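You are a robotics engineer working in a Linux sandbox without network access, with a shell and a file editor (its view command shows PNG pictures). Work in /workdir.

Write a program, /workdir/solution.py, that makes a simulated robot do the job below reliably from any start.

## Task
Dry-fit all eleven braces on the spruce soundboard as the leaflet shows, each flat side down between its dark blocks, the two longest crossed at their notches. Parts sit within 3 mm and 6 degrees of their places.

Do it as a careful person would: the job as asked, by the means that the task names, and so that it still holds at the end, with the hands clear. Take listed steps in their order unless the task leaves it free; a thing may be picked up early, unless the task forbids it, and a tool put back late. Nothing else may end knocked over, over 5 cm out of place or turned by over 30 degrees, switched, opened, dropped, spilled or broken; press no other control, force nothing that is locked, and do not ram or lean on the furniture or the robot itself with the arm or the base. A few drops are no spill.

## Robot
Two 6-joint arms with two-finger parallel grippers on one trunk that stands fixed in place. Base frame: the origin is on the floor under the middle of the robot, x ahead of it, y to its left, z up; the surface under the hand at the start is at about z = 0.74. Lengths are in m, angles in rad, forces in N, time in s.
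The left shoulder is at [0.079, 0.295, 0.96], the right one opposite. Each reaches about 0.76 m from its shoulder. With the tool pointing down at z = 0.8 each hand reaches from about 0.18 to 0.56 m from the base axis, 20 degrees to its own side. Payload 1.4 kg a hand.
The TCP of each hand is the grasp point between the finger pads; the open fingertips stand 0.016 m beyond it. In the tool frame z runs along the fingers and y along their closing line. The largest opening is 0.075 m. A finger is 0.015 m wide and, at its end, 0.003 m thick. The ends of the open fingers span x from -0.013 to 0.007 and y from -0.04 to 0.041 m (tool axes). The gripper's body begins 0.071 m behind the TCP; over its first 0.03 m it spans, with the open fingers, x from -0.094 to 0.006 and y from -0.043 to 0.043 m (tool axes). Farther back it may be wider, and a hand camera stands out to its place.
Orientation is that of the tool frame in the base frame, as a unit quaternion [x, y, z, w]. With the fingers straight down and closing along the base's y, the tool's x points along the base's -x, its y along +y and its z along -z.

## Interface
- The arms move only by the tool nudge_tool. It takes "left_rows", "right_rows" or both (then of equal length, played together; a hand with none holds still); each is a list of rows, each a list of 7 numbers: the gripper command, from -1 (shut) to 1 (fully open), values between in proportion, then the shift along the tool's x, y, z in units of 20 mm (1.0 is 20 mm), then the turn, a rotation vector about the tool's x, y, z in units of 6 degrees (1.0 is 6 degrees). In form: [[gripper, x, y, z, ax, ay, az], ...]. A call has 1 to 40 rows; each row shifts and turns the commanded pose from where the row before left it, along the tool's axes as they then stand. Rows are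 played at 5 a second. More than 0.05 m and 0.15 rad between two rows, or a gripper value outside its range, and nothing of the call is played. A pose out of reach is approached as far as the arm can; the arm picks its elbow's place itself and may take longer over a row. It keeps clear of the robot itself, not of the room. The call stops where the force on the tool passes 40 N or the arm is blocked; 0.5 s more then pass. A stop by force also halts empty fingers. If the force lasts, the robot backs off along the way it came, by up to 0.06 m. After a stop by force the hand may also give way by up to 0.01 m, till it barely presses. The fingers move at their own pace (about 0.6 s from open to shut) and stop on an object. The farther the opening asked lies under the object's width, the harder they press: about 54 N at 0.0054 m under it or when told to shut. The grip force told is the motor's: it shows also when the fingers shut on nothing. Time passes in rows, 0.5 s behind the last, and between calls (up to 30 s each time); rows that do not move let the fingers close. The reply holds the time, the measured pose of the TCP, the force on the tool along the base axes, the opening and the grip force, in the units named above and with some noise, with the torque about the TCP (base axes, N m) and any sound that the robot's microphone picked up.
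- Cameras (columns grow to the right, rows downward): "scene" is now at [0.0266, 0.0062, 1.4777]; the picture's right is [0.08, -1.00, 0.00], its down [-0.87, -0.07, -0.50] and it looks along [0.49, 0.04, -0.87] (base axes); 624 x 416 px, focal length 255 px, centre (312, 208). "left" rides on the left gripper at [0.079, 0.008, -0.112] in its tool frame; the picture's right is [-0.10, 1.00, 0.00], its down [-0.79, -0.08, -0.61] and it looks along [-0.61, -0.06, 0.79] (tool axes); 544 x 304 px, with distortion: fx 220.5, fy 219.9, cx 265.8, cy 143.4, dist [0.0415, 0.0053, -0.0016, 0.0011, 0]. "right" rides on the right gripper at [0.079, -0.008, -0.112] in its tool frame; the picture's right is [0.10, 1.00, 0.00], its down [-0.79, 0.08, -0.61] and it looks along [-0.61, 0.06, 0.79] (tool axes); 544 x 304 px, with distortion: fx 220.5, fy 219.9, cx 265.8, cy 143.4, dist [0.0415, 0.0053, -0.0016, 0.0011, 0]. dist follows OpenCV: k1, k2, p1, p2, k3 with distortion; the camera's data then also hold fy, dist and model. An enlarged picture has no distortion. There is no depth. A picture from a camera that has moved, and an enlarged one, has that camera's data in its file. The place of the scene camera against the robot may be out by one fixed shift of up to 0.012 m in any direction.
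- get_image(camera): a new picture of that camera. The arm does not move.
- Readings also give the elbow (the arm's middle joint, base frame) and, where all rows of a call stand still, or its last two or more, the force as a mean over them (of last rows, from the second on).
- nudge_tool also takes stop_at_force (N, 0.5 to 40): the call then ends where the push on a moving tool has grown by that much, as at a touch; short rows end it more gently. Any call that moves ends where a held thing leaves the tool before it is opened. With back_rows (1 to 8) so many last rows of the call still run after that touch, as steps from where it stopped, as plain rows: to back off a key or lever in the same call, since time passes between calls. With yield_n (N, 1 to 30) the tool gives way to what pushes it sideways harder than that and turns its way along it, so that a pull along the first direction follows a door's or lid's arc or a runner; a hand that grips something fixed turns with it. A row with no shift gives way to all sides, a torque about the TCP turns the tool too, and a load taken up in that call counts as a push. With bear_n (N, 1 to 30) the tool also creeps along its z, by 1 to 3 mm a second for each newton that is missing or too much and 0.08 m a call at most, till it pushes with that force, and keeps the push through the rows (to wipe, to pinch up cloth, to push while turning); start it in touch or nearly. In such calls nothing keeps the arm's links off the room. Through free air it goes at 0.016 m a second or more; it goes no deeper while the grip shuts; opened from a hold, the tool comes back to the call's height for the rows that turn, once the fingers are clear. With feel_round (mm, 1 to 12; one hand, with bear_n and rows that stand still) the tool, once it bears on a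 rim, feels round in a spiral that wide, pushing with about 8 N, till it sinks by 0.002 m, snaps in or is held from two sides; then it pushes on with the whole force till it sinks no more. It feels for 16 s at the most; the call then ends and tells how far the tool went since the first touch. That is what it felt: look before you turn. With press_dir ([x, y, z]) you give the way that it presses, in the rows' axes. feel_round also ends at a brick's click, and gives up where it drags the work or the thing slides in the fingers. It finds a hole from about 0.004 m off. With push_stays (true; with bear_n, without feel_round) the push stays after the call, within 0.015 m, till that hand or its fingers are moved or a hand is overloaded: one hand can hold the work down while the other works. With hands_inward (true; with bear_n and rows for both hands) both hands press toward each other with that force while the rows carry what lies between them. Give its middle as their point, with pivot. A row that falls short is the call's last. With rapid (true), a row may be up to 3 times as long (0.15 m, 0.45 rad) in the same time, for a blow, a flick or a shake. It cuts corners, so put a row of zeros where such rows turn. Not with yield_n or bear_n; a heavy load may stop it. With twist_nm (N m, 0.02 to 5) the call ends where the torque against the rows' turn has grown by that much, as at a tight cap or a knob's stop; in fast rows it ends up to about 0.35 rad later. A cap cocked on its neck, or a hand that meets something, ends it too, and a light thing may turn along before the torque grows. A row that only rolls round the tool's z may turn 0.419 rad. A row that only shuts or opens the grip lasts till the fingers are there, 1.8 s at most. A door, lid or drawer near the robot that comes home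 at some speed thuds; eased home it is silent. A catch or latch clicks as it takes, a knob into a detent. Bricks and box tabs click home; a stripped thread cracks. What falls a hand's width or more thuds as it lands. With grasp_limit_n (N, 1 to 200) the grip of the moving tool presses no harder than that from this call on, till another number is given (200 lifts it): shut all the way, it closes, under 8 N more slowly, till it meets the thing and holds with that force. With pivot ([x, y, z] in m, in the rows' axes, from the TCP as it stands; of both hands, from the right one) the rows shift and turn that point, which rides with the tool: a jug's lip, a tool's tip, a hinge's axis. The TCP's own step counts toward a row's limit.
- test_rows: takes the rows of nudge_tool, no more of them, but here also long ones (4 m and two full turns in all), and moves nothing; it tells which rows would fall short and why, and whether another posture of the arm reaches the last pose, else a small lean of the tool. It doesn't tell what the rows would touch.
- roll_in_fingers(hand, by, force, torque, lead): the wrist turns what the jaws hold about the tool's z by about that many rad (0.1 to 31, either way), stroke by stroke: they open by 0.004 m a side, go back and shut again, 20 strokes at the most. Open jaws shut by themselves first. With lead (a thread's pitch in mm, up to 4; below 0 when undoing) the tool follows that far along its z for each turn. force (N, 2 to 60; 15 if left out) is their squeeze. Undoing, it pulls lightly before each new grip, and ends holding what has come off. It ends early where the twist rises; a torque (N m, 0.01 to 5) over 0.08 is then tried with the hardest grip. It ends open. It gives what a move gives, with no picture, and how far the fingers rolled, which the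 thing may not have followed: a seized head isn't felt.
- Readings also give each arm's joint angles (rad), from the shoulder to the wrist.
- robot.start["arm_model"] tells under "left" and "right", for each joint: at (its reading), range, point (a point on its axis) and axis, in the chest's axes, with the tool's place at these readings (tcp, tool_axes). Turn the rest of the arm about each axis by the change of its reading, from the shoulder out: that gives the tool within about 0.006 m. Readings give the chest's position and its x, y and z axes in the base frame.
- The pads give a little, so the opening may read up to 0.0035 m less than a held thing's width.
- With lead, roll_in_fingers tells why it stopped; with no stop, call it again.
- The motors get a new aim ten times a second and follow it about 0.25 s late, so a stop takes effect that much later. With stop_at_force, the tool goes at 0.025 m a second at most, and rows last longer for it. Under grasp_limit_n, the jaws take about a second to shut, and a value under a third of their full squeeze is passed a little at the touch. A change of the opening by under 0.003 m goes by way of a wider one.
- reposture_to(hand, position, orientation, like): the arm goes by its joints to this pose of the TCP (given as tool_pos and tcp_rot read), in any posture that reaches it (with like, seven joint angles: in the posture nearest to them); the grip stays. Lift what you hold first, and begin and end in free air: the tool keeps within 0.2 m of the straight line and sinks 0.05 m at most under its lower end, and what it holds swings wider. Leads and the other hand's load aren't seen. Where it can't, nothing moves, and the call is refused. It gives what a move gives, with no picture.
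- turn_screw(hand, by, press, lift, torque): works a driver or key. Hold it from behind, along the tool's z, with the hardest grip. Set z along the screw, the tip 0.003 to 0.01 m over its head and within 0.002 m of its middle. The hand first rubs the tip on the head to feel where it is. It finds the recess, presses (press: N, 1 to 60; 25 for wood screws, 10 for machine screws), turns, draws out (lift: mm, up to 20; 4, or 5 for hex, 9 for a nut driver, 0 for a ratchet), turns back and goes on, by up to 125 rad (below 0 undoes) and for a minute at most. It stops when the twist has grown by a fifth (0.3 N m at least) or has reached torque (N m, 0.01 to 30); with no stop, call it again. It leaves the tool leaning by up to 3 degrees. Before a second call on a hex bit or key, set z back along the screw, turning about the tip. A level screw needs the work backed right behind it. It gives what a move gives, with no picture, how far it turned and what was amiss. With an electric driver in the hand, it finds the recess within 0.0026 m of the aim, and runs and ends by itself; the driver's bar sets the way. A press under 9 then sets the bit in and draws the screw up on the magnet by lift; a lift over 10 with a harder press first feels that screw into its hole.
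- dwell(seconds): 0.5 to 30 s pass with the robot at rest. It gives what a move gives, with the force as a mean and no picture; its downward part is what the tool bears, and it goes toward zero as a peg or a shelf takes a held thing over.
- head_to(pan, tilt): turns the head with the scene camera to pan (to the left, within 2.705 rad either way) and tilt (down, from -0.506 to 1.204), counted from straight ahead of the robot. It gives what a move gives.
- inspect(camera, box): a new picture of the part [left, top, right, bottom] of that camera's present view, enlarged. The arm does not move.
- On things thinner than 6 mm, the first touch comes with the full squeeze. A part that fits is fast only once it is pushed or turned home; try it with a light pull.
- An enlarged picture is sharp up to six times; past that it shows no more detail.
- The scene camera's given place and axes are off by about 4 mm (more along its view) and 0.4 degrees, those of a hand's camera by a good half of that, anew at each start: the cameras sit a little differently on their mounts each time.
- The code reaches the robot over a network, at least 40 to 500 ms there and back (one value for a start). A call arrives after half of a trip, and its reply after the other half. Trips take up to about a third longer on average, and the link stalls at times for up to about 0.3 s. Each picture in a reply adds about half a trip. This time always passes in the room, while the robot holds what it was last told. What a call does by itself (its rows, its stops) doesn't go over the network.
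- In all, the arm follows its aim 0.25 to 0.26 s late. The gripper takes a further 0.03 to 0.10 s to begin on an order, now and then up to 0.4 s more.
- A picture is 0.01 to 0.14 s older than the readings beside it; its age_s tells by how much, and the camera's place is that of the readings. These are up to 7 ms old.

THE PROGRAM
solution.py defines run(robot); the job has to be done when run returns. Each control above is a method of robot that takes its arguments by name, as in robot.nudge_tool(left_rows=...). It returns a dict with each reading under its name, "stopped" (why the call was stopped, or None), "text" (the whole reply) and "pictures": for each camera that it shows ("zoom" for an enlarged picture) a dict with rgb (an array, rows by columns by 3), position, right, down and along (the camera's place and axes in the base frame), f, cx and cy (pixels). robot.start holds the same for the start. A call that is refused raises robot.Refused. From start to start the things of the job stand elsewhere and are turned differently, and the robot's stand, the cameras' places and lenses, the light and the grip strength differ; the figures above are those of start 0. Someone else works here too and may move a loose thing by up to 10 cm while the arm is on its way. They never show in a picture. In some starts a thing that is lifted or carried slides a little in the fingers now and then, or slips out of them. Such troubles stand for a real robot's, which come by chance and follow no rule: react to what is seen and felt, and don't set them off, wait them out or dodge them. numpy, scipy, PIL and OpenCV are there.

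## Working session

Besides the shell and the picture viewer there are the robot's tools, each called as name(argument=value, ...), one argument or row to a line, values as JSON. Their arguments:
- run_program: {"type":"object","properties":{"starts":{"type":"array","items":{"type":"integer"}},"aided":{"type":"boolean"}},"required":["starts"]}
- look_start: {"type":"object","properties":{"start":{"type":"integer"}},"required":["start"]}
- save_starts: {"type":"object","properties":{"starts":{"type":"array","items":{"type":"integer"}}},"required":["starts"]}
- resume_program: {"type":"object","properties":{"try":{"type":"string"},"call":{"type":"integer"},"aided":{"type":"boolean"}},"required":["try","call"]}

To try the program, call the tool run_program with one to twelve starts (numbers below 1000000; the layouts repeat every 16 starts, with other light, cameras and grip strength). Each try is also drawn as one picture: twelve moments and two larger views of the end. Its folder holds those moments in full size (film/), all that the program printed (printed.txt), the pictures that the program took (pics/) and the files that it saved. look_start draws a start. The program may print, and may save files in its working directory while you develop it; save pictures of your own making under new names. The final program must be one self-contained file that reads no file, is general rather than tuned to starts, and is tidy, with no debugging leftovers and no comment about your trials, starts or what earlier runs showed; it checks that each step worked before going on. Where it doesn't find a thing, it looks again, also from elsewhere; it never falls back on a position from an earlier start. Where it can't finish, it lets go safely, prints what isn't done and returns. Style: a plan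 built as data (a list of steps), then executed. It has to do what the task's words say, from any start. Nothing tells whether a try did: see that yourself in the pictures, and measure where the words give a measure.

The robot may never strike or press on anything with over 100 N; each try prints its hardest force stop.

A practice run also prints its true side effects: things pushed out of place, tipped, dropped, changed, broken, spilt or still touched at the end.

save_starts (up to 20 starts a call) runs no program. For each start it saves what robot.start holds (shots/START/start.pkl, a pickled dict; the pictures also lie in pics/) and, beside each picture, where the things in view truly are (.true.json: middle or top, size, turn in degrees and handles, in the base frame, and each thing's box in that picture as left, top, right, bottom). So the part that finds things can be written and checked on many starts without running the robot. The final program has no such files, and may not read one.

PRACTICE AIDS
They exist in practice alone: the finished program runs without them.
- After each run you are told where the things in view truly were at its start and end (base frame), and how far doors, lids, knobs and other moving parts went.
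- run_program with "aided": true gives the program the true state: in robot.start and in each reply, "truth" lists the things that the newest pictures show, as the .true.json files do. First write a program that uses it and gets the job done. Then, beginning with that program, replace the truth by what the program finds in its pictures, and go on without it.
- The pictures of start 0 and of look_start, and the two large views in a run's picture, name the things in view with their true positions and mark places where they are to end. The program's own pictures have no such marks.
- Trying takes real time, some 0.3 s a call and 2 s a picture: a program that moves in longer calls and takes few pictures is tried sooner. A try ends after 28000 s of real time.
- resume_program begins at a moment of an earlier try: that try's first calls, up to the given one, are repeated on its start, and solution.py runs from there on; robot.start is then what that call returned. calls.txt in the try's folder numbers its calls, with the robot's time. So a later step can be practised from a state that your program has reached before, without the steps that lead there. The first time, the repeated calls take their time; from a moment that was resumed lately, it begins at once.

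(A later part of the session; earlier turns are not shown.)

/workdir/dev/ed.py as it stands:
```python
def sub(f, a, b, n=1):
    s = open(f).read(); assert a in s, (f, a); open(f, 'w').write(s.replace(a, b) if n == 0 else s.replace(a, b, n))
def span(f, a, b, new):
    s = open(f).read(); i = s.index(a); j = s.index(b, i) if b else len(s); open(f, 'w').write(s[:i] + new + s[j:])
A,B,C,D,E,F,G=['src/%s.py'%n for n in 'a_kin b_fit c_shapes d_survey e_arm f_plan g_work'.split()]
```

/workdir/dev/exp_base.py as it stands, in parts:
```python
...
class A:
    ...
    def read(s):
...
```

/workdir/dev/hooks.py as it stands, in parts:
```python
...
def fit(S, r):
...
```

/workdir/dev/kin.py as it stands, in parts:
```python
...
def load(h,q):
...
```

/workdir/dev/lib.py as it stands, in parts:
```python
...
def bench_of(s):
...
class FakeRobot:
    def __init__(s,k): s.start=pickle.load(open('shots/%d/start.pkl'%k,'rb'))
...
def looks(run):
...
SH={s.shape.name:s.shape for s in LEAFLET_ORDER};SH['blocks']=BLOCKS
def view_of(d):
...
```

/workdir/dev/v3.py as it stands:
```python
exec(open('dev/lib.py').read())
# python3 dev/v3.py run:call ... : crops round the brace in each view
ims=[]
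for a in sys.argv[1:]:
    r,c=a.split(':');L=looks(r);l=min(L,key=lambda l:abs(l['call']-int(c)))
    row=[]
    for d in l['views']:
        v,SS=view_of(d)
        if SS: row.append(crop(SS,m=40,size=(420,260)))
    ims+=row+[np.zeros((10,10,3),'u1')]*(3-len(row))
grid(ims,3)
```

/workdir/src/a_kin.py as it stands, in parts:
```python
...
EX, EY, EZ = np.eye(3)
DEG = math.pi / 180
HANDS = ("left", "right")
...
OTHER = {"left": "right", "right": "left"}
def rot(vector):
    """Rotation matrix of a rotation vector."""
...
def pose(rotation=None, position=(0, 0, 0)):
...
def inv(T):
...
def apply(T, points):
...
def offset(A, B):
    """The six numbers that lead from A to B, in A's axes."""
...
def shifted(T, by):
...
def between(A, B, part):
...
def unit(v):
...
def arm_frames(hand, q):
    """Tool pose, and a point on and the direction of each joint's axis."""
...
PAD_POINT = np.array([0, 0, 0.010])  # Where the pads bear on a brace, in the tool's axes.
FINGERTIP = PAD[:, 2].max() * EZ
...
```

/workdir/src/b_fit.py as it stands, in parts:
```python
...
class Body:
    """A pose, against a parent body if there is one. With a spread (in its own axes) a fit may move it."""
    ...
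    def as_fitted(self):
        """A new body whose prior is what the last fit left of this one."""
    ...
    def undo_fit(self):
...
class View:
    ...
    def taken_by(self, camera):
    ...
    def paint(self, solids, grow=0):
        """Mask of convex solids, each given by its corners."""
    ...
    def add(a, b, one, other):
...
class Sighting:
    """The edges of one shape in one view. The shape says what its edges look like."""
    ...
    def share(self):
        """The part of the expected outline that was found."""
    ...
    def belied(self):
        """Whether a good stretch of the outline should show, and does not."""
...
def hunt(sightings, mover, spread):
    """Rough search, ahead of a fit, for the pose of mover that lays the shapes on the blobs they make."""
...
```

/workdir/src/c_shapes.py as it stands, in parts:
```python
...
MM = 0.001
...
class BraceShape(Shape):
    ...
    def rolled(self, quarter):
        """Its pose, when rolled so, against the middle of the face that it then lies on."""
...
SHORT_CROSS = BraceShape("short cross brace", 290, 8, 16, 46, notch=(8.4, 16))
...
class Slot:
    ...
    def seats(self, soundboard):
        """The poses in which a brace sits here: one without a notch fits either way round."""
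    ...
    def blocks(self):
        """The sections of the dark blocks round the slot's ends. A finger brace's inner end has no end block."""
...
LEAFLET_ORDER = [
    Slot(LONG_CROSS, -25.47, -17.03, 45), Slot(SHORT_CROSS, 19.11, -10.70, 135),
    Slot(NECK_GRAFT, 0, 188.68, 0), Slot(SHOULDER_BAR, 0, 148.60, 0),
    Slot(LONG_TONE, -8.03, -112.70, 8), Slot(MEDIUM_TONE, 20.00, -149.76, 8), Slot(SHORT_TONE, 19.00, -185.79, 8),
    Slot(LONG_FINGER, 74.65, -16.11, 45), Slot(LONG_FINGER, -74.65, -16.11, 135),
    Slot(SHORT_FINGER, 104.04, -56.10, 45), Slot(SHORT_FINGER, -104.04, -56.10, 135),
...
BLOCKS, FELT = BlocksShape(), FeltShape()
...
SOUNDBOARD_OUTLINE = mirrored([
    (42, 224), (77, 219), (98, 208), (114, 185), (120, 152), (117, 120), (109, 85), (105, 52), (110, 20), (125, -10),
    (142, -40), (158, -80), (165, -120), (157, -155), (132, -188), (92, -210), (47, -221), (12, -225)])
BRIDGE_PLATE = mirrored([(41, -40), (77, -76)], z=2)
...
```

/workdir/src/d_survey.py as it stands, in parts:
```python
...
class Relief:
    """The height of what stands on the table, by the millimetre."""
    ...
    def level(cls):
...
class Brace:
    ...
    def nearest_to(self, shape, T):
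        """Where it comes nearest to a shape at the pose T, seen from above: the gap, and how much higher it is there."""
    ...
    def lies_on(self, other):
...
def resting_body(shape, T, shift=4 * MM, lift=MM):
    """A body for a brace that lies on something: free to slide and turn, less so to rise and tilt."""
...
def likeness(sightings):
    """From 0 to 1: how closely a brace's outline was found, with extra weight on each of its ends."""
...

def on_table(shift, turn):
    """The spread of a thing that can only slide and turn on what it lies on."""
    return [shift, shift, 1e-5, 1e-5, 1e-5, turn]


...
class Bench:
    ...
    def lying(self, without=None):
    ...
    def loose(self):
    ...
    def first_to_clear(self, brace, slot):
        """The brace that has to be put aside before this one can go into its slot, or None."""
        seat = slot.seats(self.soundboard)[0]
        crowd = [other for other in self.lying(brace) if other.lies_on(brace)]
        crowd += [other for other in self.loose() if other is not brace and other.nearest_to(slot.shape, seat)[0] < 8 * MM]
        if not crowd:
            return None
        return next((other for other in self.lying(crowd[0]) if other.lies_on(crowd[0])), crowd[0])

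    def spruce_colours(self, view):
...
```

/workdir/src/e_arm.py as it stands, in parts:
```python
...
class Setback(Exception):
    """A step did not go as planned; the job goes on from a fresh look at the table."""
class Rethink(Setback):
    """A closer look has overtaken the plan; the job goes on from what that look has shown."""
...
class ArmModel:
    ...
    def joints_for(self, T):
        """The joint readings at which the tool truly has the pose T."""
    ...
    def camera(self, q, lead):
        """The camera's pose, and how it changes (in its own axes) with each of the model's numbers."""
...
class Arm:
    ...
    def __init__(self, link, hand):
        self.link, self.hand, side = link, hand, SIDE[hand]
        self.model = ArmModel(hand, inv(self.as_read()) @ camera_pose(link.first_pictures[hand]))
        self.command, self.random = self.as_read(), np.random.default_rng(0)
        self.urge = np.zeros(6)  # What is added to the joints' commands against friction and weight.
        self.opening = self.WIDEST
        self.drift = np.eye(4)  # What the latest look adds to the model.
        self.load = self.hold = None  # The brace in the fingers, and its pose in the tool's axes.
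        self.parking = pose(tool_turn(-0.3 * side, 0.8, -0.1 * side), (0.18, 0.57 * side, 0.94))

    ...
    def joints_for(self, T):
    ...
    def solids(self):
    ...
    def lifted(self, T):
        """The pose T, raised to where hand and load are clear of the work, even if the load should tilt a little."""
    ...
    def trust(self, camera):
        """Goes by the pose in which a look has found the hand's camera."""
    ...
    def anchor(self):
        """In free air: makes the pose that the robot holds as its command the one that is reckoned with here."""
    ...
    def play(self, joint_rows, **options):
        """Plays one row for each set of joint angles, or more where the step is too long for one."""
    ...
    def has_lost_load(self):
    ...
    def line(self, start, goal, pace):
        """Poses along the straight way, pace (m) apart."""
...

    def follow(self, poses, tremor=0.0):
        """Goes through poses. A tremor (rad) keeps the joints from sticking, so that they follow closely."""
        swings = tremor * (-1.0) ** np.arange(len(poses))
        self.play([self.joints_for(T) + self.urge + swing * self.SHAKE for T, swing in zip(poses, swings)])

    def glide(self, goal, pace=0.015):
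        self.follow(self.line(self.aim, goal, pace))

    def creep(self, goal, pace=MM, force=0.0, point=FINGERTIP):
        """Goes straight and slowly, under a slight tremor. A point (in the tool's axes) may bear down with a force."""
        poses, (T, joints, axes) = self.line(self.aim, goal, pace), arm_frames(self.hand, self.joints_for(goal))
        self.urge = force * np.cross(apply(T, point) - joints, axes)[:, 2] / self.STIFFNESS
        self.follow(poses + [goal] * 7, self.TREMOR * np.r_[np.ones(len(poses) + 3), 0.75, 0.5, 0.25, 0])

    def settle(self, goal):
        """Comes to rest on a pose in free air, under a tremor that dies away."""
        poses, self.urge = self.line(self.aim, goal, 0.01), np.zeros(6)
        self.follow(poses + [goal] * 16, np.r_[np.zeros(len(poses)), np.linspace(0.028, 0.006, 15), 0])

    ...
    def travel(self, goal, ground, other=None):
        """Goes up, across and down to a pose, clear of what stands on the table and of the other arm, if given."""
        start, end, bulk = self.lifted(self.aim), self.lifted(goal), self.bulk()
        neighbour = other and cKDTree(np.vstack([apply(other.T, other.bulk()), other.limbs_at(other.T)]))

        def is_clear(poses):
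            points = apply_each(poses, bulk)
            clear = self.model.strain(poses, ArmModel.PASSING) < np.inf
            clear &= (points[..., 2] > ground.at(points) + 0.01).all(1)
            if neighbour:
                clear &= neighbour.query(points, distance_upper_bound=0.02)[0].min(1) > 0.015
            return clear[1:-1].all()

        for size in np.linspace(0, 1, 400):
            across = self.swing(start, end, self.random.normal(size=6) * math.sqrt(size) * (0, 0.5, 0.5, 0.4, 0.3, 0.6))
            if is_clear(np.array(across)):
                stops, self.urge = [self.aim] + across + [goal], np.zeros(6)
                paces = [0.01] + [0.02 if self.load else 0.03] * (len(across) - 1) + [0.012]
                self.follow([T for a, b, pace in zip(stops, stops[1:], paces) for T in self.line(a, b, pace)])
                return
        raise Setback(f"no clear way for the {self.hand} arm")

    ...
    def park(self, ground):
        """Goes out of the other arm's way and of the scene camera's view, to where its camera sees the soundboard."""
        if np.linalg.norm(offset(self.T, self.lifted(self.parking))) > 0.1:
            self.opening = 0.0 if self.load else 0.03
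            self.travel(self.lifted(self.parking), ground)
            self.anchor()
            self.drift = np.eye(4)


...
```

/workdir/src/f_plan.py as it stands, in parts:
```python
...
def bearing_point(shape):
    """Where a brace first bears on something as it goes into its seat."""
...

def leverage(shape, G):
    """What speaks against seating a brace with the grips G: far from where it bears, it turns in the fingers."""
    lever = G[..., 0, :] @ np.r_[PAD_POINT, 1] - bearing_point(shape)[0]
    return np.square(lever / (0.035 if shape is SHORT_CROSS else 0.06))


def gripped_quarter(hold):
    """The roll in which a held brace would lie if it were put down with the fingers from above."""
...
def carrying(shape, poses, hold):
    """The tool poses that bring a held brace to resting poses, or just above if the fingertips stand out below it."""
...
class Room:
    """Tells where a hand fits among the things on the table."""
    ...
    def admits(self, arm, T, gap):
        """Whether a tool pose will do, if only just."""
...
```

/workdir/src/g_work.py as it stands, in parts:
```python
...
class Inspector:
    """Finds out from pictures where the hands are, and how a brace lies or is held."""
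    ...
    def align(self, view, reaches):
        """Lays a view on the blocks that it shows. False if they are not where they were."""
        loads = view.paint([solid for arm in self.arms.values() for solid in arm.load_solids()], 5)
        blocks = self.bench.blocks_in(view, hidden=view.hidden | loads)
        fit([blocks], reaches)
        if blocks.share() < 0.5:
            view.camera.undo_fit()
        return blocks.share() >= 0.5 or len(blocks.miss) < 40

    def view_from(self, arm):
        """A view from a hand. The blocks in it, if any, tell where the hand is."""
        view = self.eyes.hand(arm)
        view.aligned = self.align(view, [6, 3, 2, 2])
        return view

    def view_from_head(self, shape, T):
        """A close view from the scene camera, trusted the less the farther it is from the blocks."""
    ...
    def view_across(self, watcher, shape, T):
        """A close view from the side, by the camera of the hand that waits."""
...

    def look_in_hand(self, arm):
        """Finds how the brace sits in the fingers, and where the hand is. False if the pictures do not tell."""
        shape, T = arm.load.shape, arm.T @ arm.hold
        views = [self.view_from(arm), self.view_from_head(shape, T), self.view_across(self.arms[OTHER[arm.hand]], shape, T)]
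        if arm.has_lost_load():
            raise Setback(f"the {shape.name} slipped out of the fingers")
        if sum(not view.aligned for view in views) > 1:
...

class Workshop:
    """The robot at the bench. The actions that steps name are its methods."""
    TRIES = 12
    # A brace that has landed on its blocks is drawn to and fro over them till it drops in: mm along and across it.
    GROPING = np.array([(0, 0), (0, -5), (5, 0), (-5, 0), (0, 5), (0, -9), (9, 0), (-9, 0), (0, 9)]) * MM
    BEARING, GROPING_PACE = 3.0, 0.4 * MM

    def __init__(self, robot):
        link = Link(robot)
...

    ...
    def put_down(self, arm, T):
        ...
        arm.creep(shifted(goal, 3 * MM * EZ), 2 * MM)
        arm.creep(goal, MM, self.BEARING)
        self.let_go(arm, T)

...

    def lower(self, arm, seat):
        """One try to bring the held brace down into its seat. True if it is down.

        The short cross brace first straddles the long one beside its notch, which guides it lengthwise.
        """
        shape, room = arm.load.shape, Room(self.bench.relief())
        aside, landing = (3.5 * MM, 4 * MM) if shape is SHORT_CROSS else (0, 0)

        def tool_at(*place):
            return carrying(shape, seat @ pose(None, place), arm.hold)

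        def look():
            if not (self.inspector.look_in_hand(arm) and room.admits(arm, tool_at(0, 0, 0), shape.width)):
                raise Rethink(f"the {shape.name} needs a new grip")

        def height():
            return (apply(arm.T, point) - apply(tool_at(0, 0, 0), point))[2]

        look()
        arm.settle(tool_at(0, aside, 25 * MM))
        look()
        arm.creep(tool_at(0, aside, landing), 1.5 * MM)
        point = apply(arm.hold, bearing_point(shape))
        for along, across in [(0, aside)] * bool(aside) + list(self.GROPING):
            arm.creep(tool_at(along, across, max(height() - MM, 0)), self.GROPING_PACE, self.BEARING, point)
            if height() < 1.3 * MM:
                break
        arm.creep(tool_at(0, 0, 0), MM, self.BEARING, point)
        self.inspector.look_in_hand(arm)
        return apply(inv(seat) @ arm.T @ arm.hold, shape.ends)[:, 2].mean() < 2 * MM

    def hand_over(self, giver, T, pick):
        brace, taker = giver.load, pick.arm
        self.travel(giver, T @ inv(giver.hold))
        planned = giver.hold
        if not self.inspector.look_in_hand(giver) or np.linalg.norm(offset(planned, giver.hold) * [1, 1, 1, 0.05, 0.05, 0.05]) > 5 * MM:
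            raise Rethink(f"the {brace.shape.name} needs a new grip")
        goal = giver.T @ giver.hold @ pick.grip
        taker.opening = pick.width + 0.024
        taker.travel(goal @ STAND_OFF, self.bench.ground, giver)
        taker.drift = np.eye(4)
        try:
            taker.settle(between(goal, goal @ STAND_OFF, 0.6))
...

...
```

```bash
cd /workdir && cp -r src /tmp/src_018 && python3 - <<'E'
exec(open('dev/ed.py').read())
span(E,"    def creep(self","    def settle(",'''    def creep(self, goal, pace=MM, force=np.zeros(3), point=FINGERTIP):
        """Goes straight and slowly, under a slight tremor, while a point of the tool comes to push with a force."""
        T, joints, axes = arm_frames(self.hand, self.joints_for(goal))
        urge = np.cross(axes, apply(T, point) - joints) @ force / self.STIFFNESS
        start, count = self.aim, max(len(self.line(self.aim, goal, pace)), 4)
        parts = np.r_[np.linspace(0, 1, count + 1)[1:], np.ones(7)]
        self.follow([between(start, goal, part) for part in parts],
                    self.TREMOR * np.r_[np.ones(count + 3), 0.75, 0.5, 0.25, 0], np.outer(parts, urge - self.urge))
        self.urge = urge

''')
span(E,"    def follow(self","    def glide(",'''    def follow(self, poses, tremor=0.0, more_urge=0.0):
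        """Goes through poses. A tremor (rad) keeps the joints from sticking, so that they follow closely."""
        swings = np.outer(tremor * (-1.0) ** np.arange(len(poses)), self.SHAKE)
        self.play(np.array([self.joints_for(T) for T in poses]) + self.urge + more_urge + swings)

''')
sub(E,'''        start, end, bulk = self.lifted(self.aim)''','''        self.drift = np.eye(4)
        start, end, bulk = self.lifted(self.aim)''')
sub(E,'''            self.anchor()
            self.drift = np.eye(4)
''','''            self.anchor()
''')
sub(G,'''        taker.drift = np.eye(4)
''','')
sub(G,'''        arm.creep(goal, MM, self.BEARING)''','''        arm.creep(goal, MM, -self.BEARING * EZ)''')
span(G,"    # A brace that has landed on its blocks","    def __init__(self, robot)",'''    # A brace that has landed on its blocks is drawn to and fro till it drops in: along it, across it and round.
    GROPING = np.array([(0, -4, 0), (0, 4, 1.5), (4, 0, -1.5), (-4, 0, 0), (0, -5, -1.5), (0, 5, 0)]) * (MM, MM, DEG)
    BEARING, PULLS = 3.0, (0.6, 1.2, 1.8, 2.4)  # Newtons.

''')
span(G,"    def lower(self","    def hand_over(",'''    def lower(self, arm, seat):
        """One try to bring the held brace down into its seat. True if it is down.

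        The short cross brace first straddles the long one beside its notch, which guides it lengthwise.
        """
        shape, room = arm.load.shape, Room(self.bench.relief())
        landing = seat @ pose(None, np.array([0, 6, 5]) * MM * (shape is SHORT_CROSS))

        def look():
            if not (self.inspector.look_in_hand(arm) and room.admits(arm, carrying(shape, seat, arm.hold), shape.width)):
                raise Rethink(f"the {shape.name} needs a new grip")

        look()
        arm.settle(carrying(shape, shifted(landing, 22 * MM * EZ), arm.hold))
        look()
        arm.creep(carrying(shape, landing, arm.hold), 1.5 * MM)
        self.bear_down(arm, seat, landing)
        for _ in range(2):
            if standing_off(arm, seat)[2] > 12 * MM:
                break
            self.grope(arm, seat)
            self.inspector.look_in_hand(arm, slides=())
            if standing_off(arm, seat)[2] < 1.8 * MM:
                return True
        return False

    def bear_down(self, arm, seat, T, pull=np.zeros(3)):
        """Presses the held brace lightly on what it rests on, aiming it at the pose T as seen from above."""
        T = shifted(T, (seat[2, 3] + max(standing_off(arm, seat)[2] - MM, 0) - T[2, 3]) * EZ)
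        point = apply(arm.hold, bearing_point(arm.load.shape))
        arm.creep(carrying(arm.load.shape, T, arm.hold), 0.7 * MM, pull - self.BEARING * EZ, point)

    def grope(self, arm, seat):
        """Draws the held brace over its seat, each time pulling harder till the friction yields, until it is down."""
        for along, across, turn in self.GROPING:
            start = standing_off(arm, seat)
            if start[2] < 1.3 * MM:
                return
            if along and arm.load.shape is SHORT_CROSS:
                continue
            target = np.array([along, across, start[2]])
            way = unit(target - start)
            for pull in self.PULLS:
                self.bear_down(arm, seat, seat @ pose(rot(turn * EZ), target), pull * seat[:3, :3] @ way)
                left = target - standing_off(arm, seat)
                if left[2] > 1.2 * MM or left @ way < MM:
                    break
            self.bear_down(arm, seat, seat)

''')
sub(F,'''def leverage(shape, G):''','''def standing_off(arm, seat):
    """How far the held brace's bearing point is from its place, in the seat's axes."""
    point = apply(arm.hold, bearing_point(arm.load.shape))
    return (apply(arm.T, point) - apply(carrying(arm.load.shape, seat, arm.hold), point)) @ seat[:3, :3]


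def leverage(shape, G):''')
span(G,"        fit([blocks], reaches)\n        if blocks.share() < 0.5:","    def view_from(self",'''        for spread in (None, (4 * MM, 4 * MM, 3 * MM, 0.02, 0.02, 0.02)):
            if spread:
                hunt([blocks], view.camera, np.minimum(spread, 4 * np.sqrt(np.diag(view.camera.covariance))))
            fit([blocks], reaches)
            if blocks.share() >= 0.5:
                return True
            view.camera.undo_fit()
            if len(blocks.miss) < 40:
                return True
        return False

''')
sub(D,'''        crowd = [other for other in self.lying(brace) if other.lies_on(brace)]
        crowd += [other for other in self.loose() if other is not brace and other.nearest_to(slot.shape, seat)[0] < 8 * MM]
        if not crowd:
            return None
        return next((other for other in self.lying(crowd[0]) if other.lies_on(crowd[0])), crowd[0])
''','''        others = [other for other in self.loose() if other is not brace]
        crowd = [other for other in others if other.lies_on(brace)]
        crowd += [other for other in others if other.nearest_to(slot.shape, seat)[0] < 8 * MM]
        if not crowd:
            return None
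        return next((other for other in others if other is not crowd[0] and other.lies_on(crowd[0])), crowd[0])
''')
span(G,"    def look_in_hand(self","class Workshop",'''    def look_in_hand(self, arm, slides=SLIDES):
        """Finds how the brace sits in the fingers, and where the hand is. False if the pictures do not tell."""
        shape, T, watcher = arm.load.shape, arm.T @ arm.hold, self.arms[OTHER[arm.hand]]
        views = [self.view_from(arm), self.view_from_head(shape, T), self.view_across(watcher, shape, T)]
        if arm.has_lost_load():
            raise Setback(f"the {shape.name} slipped out of the fingers")
        if sum(not view.aligned for view in views) > 1:
            raise Setback("the soundboard is not where it was")
        views[2].hidden |= views[2].paint([solid for brace in self.bench.lying() for solid in brace.solids()], 1)
        pads = pose((arm.hold @ inv(shape.rolled(gripped_quarter(arm.hold))))[:3, :3], PAD_POINT)
        relief = self.bench.relief()

        def trial(slide, spread, reaches):
            copies = [view.taken_by(view.camera.as_fitted()) for view in views if view.aligned or view is views[0]]
            grip = Body(inv(arm.model.mount) @ pads @ pose(rot(slide * EY)), spread, copies[0].camera)
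            body = Body(inv(pads) @ arm.hold, parent=grip)
            sightings = [Sighting(view, shape, body, relief) for view in copies]
            fit(sightings, reaches)
            return sightings

        best = trial(0, [3 * MM, 1.5 * MM, 1.5 * MM, 0.02, 0.02, 0.006], [7, 4, 3, 2, 2])
        if evidence(best[1:]) < 10 + 0.15 * sum(len(sighting.miss) for sighting in best[1:]):
            slid = [trial(slide, [8 * MM, 1.5 * MM, 4 * MM, 0.02, 0.08, 0.006], [14, 9, 6, 4, 3, 2]) for slide in slides]
            best = max([best] + slid, key=lambda sightings: evidence(sightings) + 8 * (sightings is best))
        fit(best, [2])
        if any(sighting.belied() for sighting in best):
            return False
        arm.trust(best[0].view.camera)
        arm.hold = inv(arm.T) @ best[0].body.T
        return True


''')
sub(D,'''def on_table(shift''','''def evidence(sightings):
    """How many more edge points speak for a fit than against it."""
    return sum((1 / (1 + (s.miss / 0.9) ** 2) - 0.4).sum() for s in sightings)


def on_table(shift''')
E
cat > dev/t20.py <<'E'
# offline test of look_in_hand on saved looks
exec(open('dev/lib.py').read())
from types import SimpleNamespace as NS
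def vw(d):
    v,SS=view_of(d);v.camera=Body(d['prior']);v.camera.information=d['info'];v.camera.covariance=np.linalg.inv(d['info']);v.aligned=bool(SS);return v
def bench_at(l,s):
    b=bench_of(s%16);shift=l['board']@inv(b.soundboard);b.soundboard=l['board']
    b.ground=Relief.level();b.ground.add(apply(b.soundboard,SOUNDBOARD_OUTLINE),convex=False)
    for solid in BLOCKS.solids+[BRIDGE_PLATE]: b.ground.add(apply(b.soundboard,solid))
    for r,T in zip(b.braces,l['braces']): r.T=T
    return b
def ends(shape,T,seat): return (apply(inv(seat)@T,shape.ends)-shape.ends).ravel()[[0,1,4,2,5]]*1e3
if __name__=='__main__':
  rng=np.random.default_rng(0)
  for run in sys.argv[1:]:
    s=int(run.split('_')[1]);n=[0,0,0,0]
    for l in looks(run):
        if l['tag']!='inhand' or len(l['views'])<3: continue
        name,T=l['views'][0]['S'][0][:2];shape=SH[name]
        if T[2,3]<.772: continue
        h=min(HANDS,key=lambda h:np.linalg.norm((l['arms'][h][0]@l['arms'][h][2])[:3,3]-l['views'][0]['T'][:3,3]))
        aT,hold,mount,gap=l['arms'][h];b=bench_at(l,s);n[0]+=1
        for k,slide in enumerate((0,rng.choice([-1,1])*rng.uniform(8,15)*DEG)):
            V=[vw(d) for d in l['views']];I=Inspector(None,{x:None for x in HANDS},b)
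            I.view_from=lambda a:V[0];I.view_from_head=lambda *a:V[1];I.view_across=lambda *a:V[2]
            P=pose(None,PAD_POINT)
            arm=NS(load=NS(shape=shape),T=aT,hold=P@pose(rot(slide*EY),rng.normal(size=3)*[1e-3,0,1e-3])@inv(P)@hold,hand=h,has_lost_load=lambda:False,model=NS(mount=mount))
            arm.trust=lambda c:setattr(arm,'T',c.T@inv(mount))
            ok=I.look_in_hand(arm);e=ends(shape,arm.hold,hold)
            if not ok or np.abs(e).max()>2.5: print(run,l['call'],name,'slide %.0f'%(slide/DEG),ok,e.round(1),[len(d['S'][0][3]) for d in l['views'] if d['S']]);n[1+k]+=1
    print(run,n)
E
(python3 dev/t20.py 018_1 018_2 018_3 > /tmp/o1 &  python3 dev/t20.py 018_12 018_15 018_6 > /tmp/o2; wait); cat /tmp/o1 /tmp/o2
```

```text
018_1 250 flat neck graft slide 0 True [ 3.6 -0.1  0.  -0.6 -0. ] [64, 57, 110]
018_1 441 short tone bar slide -8 True [ 1.6  0.3  0.2  3.1 -0.2] [32, 0, 91]
018_1 488 long finger brace slide 12 True [ 0.1 -0.9 -0.9 -9.   3.4] [28, 0, 22]
018_1 503 long finger brace slide 11 True [ 0.3  0.   0.  -2.6  1. ] [28, 0, 20]
018_1 646 short finger brace slide 13 True [-0.9 -0.  -0.   0.8 -4.2] [22, 23, 44]
018_1 [25, 1, 4, 0]
018_2 201 flat neck graft slide 0 False [-3.7  0.   0.  -0.2 -0.2] [53, 15, 113]
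018_2 201 flat neck graft slide -8 False [ 2.4 -0.   0.  -7.3 11. ] [53, 15, 113]
018_2 209 flat neck graft slide 0 False [-0.5  0.   0.   0.9  0.9] [55, 54, 96]
018_2 209 flat neck graft slide -11 False [  4.4  -0.    0.  -11.1  13. ] [55, 54, 96]
018_2 612 long finger brace slide -13 True [-0.6  0.2  0.2  0.1 -5.8] [29, 30, 61]
018_2 658 long finger brace slide 9 True [ 3.4  0.7  0.7 -4.6  4.3] [25, 26, 24]
018_2 662 long finger brace slide -14 True [-1.9 -0.3 -0.3  9.7 -5.2] [25, 26, 29]
018_2 747 short finger brace slide -10 True [ 1.4 -0.1 -0.1 -0.7  7. ] [22, 22, 46]
018_2 751 short finger brace slide 15 True [-1.4 -0.1 -0.1  1.1 -4.3] [22, 15, 46]
018_2 [30, 2, 7, 0]
018_3 583 long finger brace slide 12 True [-0.5  0.  -0.   0.  -5. ] [28, 9, 25]
018_3 666 long finger brace slide -14 True [-0.5  0.1  0.1  0.3 -3.5] [29, 29, 56]
018_3 764 short finger brace slide 10 True [-1.3 -0.  -0.   1.  -4.7] [27, 28, 45]
018_3 [28, 0, 3, 0]
018_12 747 short finger brace slide -8 True [ 1.8  0.  -0.  -1.5  5.2] [22, 24, 38]
018_12 751 short finger brace slide -11 True [ -2.1   0.1   0.1   0.9 -12.4] [22, 24, 39]
018_12 [31, 0, 2, 0]
018_15 239 flat neck graft slide 11 True [ 0.5 -0.4 -0.3 -5.   0.4] [65, 59, 109]
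018_15 562 long finger brace slide -14 True [-0.7  0.1  0.1  0.3 -4.5] [26, 27, 55]
018_15 571 long finger brace slide -13 True [-2.9  0.4  0.4  2.8 -4.3] [26, 0, 40]
018_15 608 long finger brace slide -10 True [-0.9 -0.3 -0.3  6.8 -3.5] [28, 29, 28]
018_15 722 short finger brace slide -11 True [-0.9  0.2  0.2  0.3 -6.1] [21, 21, 41]
018_15 [27, 0, 5, 0]
018_6 600 short finger brace slide 0 False [ 1.4 -0.  -0.   0.7  0.7] [21, 22, 39]
018_6 649 short finger brace slide 10 True [-1.8 -0.1 -0.1  2.4 -5.4] [22, 21, 39]
018_6 [25, 1, 1, 0]
```

```bash
cd /workdir && python3 - <<'E'
exec(open('dev/ed.py').read())
sub(G,"best = trial(0, [3 * MM, 1.5 * MM, 1.5 * MM, 0.02, 0.02, 0.006]","best = trial(0, [3 * MM, 1.5 * MM, 1.5 * MM, 0.02, 5 * MM / shape.length, 0.006]")
sub(G,"evidence(sightings) + 8 * (sightings is best)","evidence(sightings) + 6 * (sightings is best)")
sub(G,"< 10 + 0.15 * sum","< 15 + 0.25 * sum")
E
(python3 dev/t20.py 018_1 018_2 018_3 > /tmp/o1 &  python3 dev/t20.py 018_12 018_15 018_6 > /tmp/o2; wait); cat /tmp/o1 /tmp/o2; python3 dev/v3.py 018_6:600 018_1:250 018_0:613 018_15:623
```

```text
018_1 250 flat neck graft slide 0 True [ 3.5  0.5  0.5  4.4  0.6] [64, 57, 110]
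018_1 441 short tone bar slide -8 True [ 1.6  0.3  0.2  3.1 -0.2] [32, 0, 91]
018_1 488 long finger brace slide 12 True [ 0.1 -0.9 -0.9 -9.   3.4] [28, 0, 22]
018_1 503 long finger brace slide 11 True [ 0.3  0.   0.  -2.6  1. ] [28, 0, 20]
018_1 555 long finger brace slide 8 True [-0.4  0.1  0.1  0.1 -3.5] [29, 29, 51]
018_1 646 short finger brace slide 13 True [-1.4 -0.2 -0.2  1.8 -3.7] [22, 23, 44]
018_1 [25, 1, 5, 0]
018_2 201 flat neck graft slide 0 False [-3.7  0.   0.  -0.2 -0.2] [53, 15, 113]
018_2 201 flat neck graft slide -8 False [ 2.4 -0.   0.  -7.3 11. ] [53, 15, 113]
018_2 209 flat neck graft slide 0 False [-0.5  0.   0.   0.9  0.9] [55, 54, 96]
018_2 209 flat neck graft slide -11 False [  4.4  -0.    0.  -11.1  13. ] [55, 54, 96]
018_2 612 long finger brace slide -13 True [-0.6  0.2  0.2  0.1 -5.8] [29, 30, 61]
018_2 616 long finger brace slide 12 True [-1.3  0.1  0.1  1.2 -5.2] [29, 30, 60]
018_2 658 long finger brace slide 9 True [ 2.1  0.5  0.6 -2.6  3. ] [25, 26, 24]
018_2 662 long finger brace slide -14 True [-1.8 -0.3 -0.3  8.9 -4.7] [25, 26, 29]
018_2 751 short finger brace slide 15 True [-1.5 -0.1 -0.   1.3 -3.9] [22, 15, 46]
018_2 [30, 2, 7, 0]
018_3 583 long finger brace slide 12 True [-0.5 -0.  -0.   0.3 -4.9] [28, 9, 25]
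018_3 666 long finger brace slide -14 True [-0.5  0.1  0.1  0.3 -3.5] [29, 29, 56]
018_3 764 short finger brace slide 10 True [-1.3 -0.  -0.   1.  -4.7] [27, 28, 45]
018_3 [28, 0, 3, 0]
018_12 642 long finger brace slide 13 True [-0.5  0.1  0.1  0.3 -3.3] [29, 30, 52]
018_12 747 short finger brace slide -8 True [ 0.9 -0.1 -0.1 -0.7  2.9] [22, 24, 38]
018_12 751 short finger brace slide -11 True [ -2.1   0.1   0.1   0.9 -12.4] [22, 24, 39]
018_12 [31, 0, 3, 0]
018_15 239 flat neck graft slide 11 True [ 0.5 -0.4 -0.3 -5.   0.4] [65, 59, 109]
018_15 511 long finger brace slide 9 True [-1.   0.1 -0.   3.9 -1.6] [27, 0, 21]
018_15 562 long finger brace slide -14 True [-0.7  0.1  0.1  0.3 -4.5] [26, 27, 55]
018_15 571 long finger brace slide -13 True [-2.9  0.4  0.4  2.8 -4.3] [26, 0, 40]
018_15 604 long finger brace slide 11 True [ 1.5  0.4  0.4 -2.8  3.1] [27, 28, 22]
018_15 608 long finger brace slide -10 True [-0.8 -0.2 -0.2  5.2 -2.5] [28, 29, 28]
018_15 722 short finger brace slide -11 True [-0.9  0.2  0.2  0.3 -6.1] [21, 21, 41]
018_15 [27, 0, 7, 0]
018_6 559 long finger brace slide -14 True [ 1.6  0.4  0.3 -2.6  6.6] [29, 30, 56]
018_6 645 short finger brace slide -13 True [ 1.   0.   0.  -1.5  2.9] [22, 22, 44]
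018_6 649 short finger brace slide 10 True [-1.   0.1  0.1  1.3 -3.1] [22, 21, 39]
018_6 [25, 0, 3, 0]
```

View /workdir/dev/a.png

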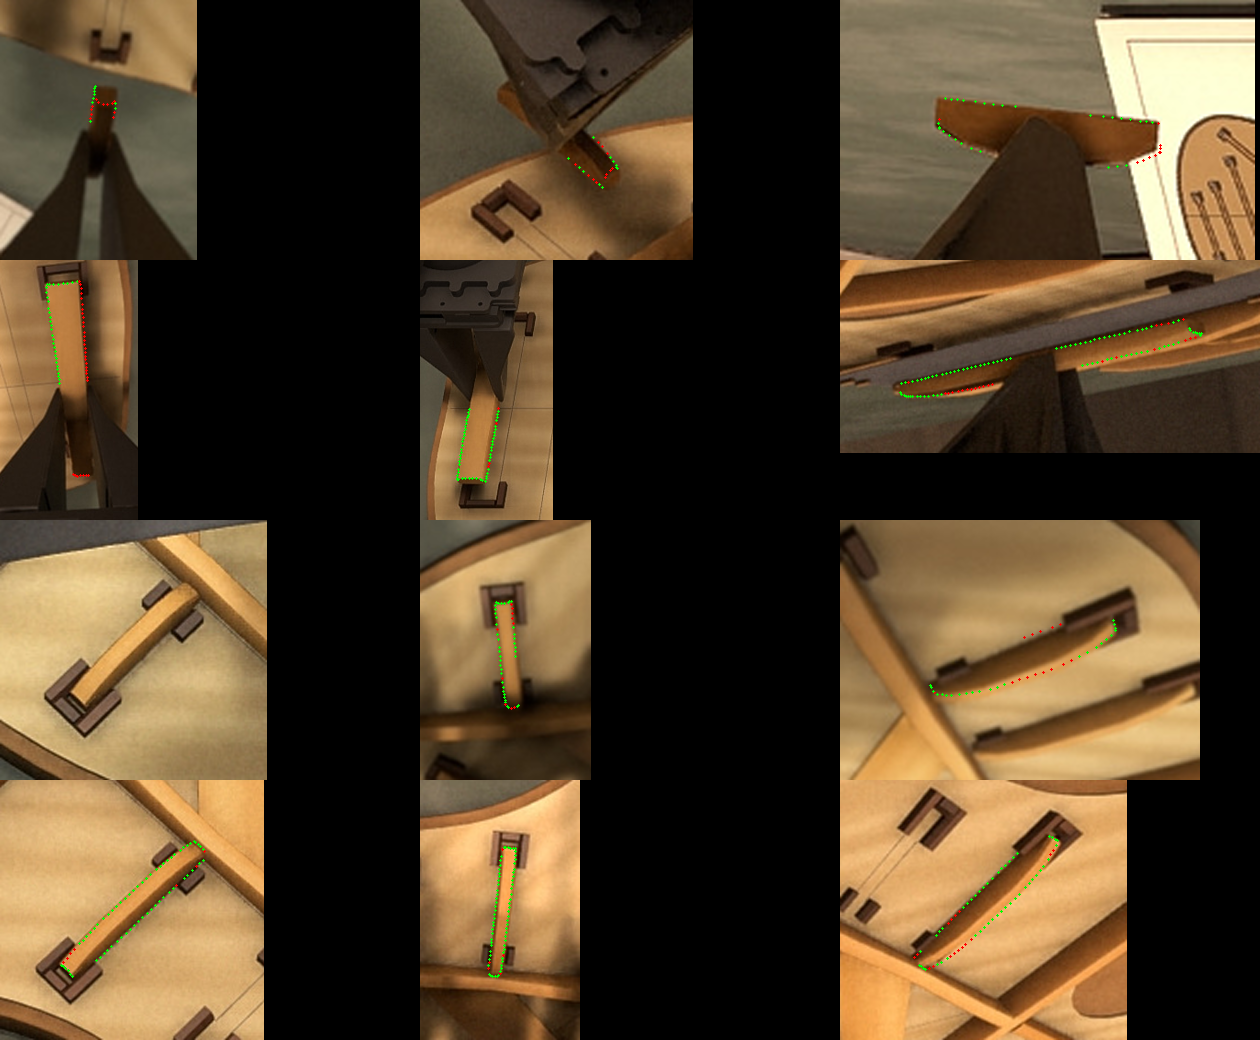

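```bash
cd /workdir && python3 - <<'E'
exec(open('dev/ed.py').read())
sub(G,"0.02, 5 * MM / shape.length, 0.006]","0.02, 0.025, 0.006]")
E
cat > dev/t21.py <<'E'
__name__='x'
exec(open('dev/t20.py').read())
rng=np.random.default_rng(0);R=[]
for run in sys.argv[1:]:
    s=int(run.split('_')[1])
    for l in looks(run):
        if l['tag']!='examine': continue
        name,T=l['views'][0]['S'][0][:2];shape=SH[name]
        seat=min((x for sl in LEAFLET_ORDER if sl.shape is shape for x in sl.seats(l['board'])),key=lambda x:np.linalg.norm(offset(x,T)))
        if np.abs(ends(shape,T,seat)).max()>5: continue
        b=bench_at(l,s);br=min((r for r in b.lying() if r.shape is shape),key=lambda r:np.linalg.norm(r.T[:3,3]-seat[:3,3]));rel=b.relief(br)
        V=[vw(d) for d in l['views']]
        def tr(body,reaches):
            S=[Sighting(v.taken_by(v.camera.as_fitted()),shape,body,rel) for v in V];fit(S,reaches);return likeness(S)
        free=max(tr(resting_body(shape,seat@shape.rolled(q),5*MM,3*MM),[8,5,3,2,2]) for q in range(4))
        tight=lambda T:tr(resting_body(shape,T,.25*MM,.1*MM),[3,2,2])
        wr=[]
        for e in(-1,1):
            piv=pose(None,-e*shape.length/2*EX)
            up=piv@pose(rot(-e*4.8*MM/shape.length*EY))@inv(piv)
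            wr.append(tight(seat@inv(pose(None,e*2.6*MM*EX)@up)))
            wr.append(tight(seat@inv(piv@pose(rot(rng.choice([-1,1])*2.6*MM/shape.length*EZ))@inv(piv)@up)))
        R.append((shape.length*1e3,free-tight(seat),*(free-np.array(wr))))
pickle.dump(R,open('/tmp/R_%s.pkl'%sys.argv[1],'wb'))
E
(python3 dev/t21.py 018_0 018_1 018_2 018_3 &  python3 dev/t21.py 018_12 018_15 018_6 018_10 018_7; wait); python3 - <<'E'
import pickle,numpy as np
np.set_printoptions(precision=2,suppress=True,linewidth=170)
R=np.array(pickle.load(open('/tmp/R_018_0.pkl','rb'))+pickle.load(open('/tmp/R_018_12.pkl','rb')))
for L in np.unique(R[:,0]):
    r=R[R[:,0]==L];print(L,len(r),'true',np.percentile(r[:,1],[50,90,100]),'along',np.percentile(r[:,[2,4]],[0,10,50]),'across',np.percentile(r[:,[3,5]],[0,10,50]))
E
```

```text
47.0 17 true [0.04 0.15 0.19] along [0.1  0.14 0.25] across [0.1  0.14 0.27]
62.0 18 true [0.06 0.18 0.28] along [0.15 0.19 0.29] across [0.04 0.19 0.27]
106.0 9 true [0.07 0.1  0.11] along [0.14 0.17 0.28] across [0.21 0.24 0.29]
124.0 9 true [0.05 0.11 0.13] along [0.24 0.25 0.32] across [0.24 0.26 0.28]
144.00000000000003 9 true [0.05 0.09 0.09] along [0.19 0.2  0.25] across [0.19 0.23 0.31]
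170.0 9 true [0.06 0.08 0.09] along [0.16 0.2  0.26] across [0.19 0.24 0.29]
196.0 9 true [0.06 0.08 0.1 ] along [0.16 0.2  0.28] across [0.16 0.26 0.3 ]
290.0 21 true [0.05 0.08 0.09] along [0.15 0.22 0.29] across [0.1  0.19 0.26]
308.0 10 true [0.03 0.04 0.07] along [0.2  0.22 0.28] across [0.13 0.16 0.25]
```

```bash
cd /workdir && sed -i 's/tight=lambda T:tr(resting_body(shape,T,.25\*MM,.1\*MM),\[3,2,2\])/tight=lambda T:tr(Body(T,[.6*MM,.25*MM,.1*MM,.02,.001,.5*MM\/shape.length]),[3,2,2])/' dev/t21.py; (python3 dev/t21.py 018_0 018_1 018_2 018_3 &  python3 dev/t21.py 018_12 018_15 018_6 018_10 018_7; wait); python3 - <<'E'
import pickle,numpy as np
np.set_printoptions(precision=2,suppress=True,linewidth=170)
R=np.array(pickle.load(open('/tmp/R_018_0.pkl','rb'))+pickle.load(open('/tmp/R_018_12.pkl','rb')))
for L in np.unique(R[:,0]):
    r=R[R[:,0]==L];print(round(L),len(r),'true',np.percentile(r[:,1],[50,90,100]),'along',np.percentile(r[:,[2,4]],[0,10,50]),'across',np.percentile(r[:,[3,5]],[0,10,50]))
E
```

```text
47 17 true [0.02 0.06 0.06] along [0.1  0.13 0.22] across [0.05 0.12 0.24]
62 18 true [0.04 0.08 0.13] along [0.11 0.17 0.26] across [0.05 0.18 0.26]
106 9 true [0.03 0.05 0.07] along [0.15 0.16 0.25] across [0.18 0.21 0.26]
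124 9 true [0.04 0.08 0.09] along [0.21 0.21 0.28] across [0.21 0.24 0.28]
144 9 true [0.04 0.08 0.08] along [0.13 0.18 0.23] across [0.19 0.23 0.26]
170 9 true [0.03 0.06 0.07] along [0.15 0.19 0.24] across [0.19 0.22 0.26]
196 9 true [0.04 0.07 0.1 ] along [0.15 0.19 0.25] across [0.16 0.23 0.29]
290 21 true [0.03 0.08 0.08] along [0.12 0.19 0.28] across [0.09 0.17 0.23]
308 10 true [0.02 0.04 0.05] along [0.15 0.21 0.26] across [0.11 0.15 0.25]
```

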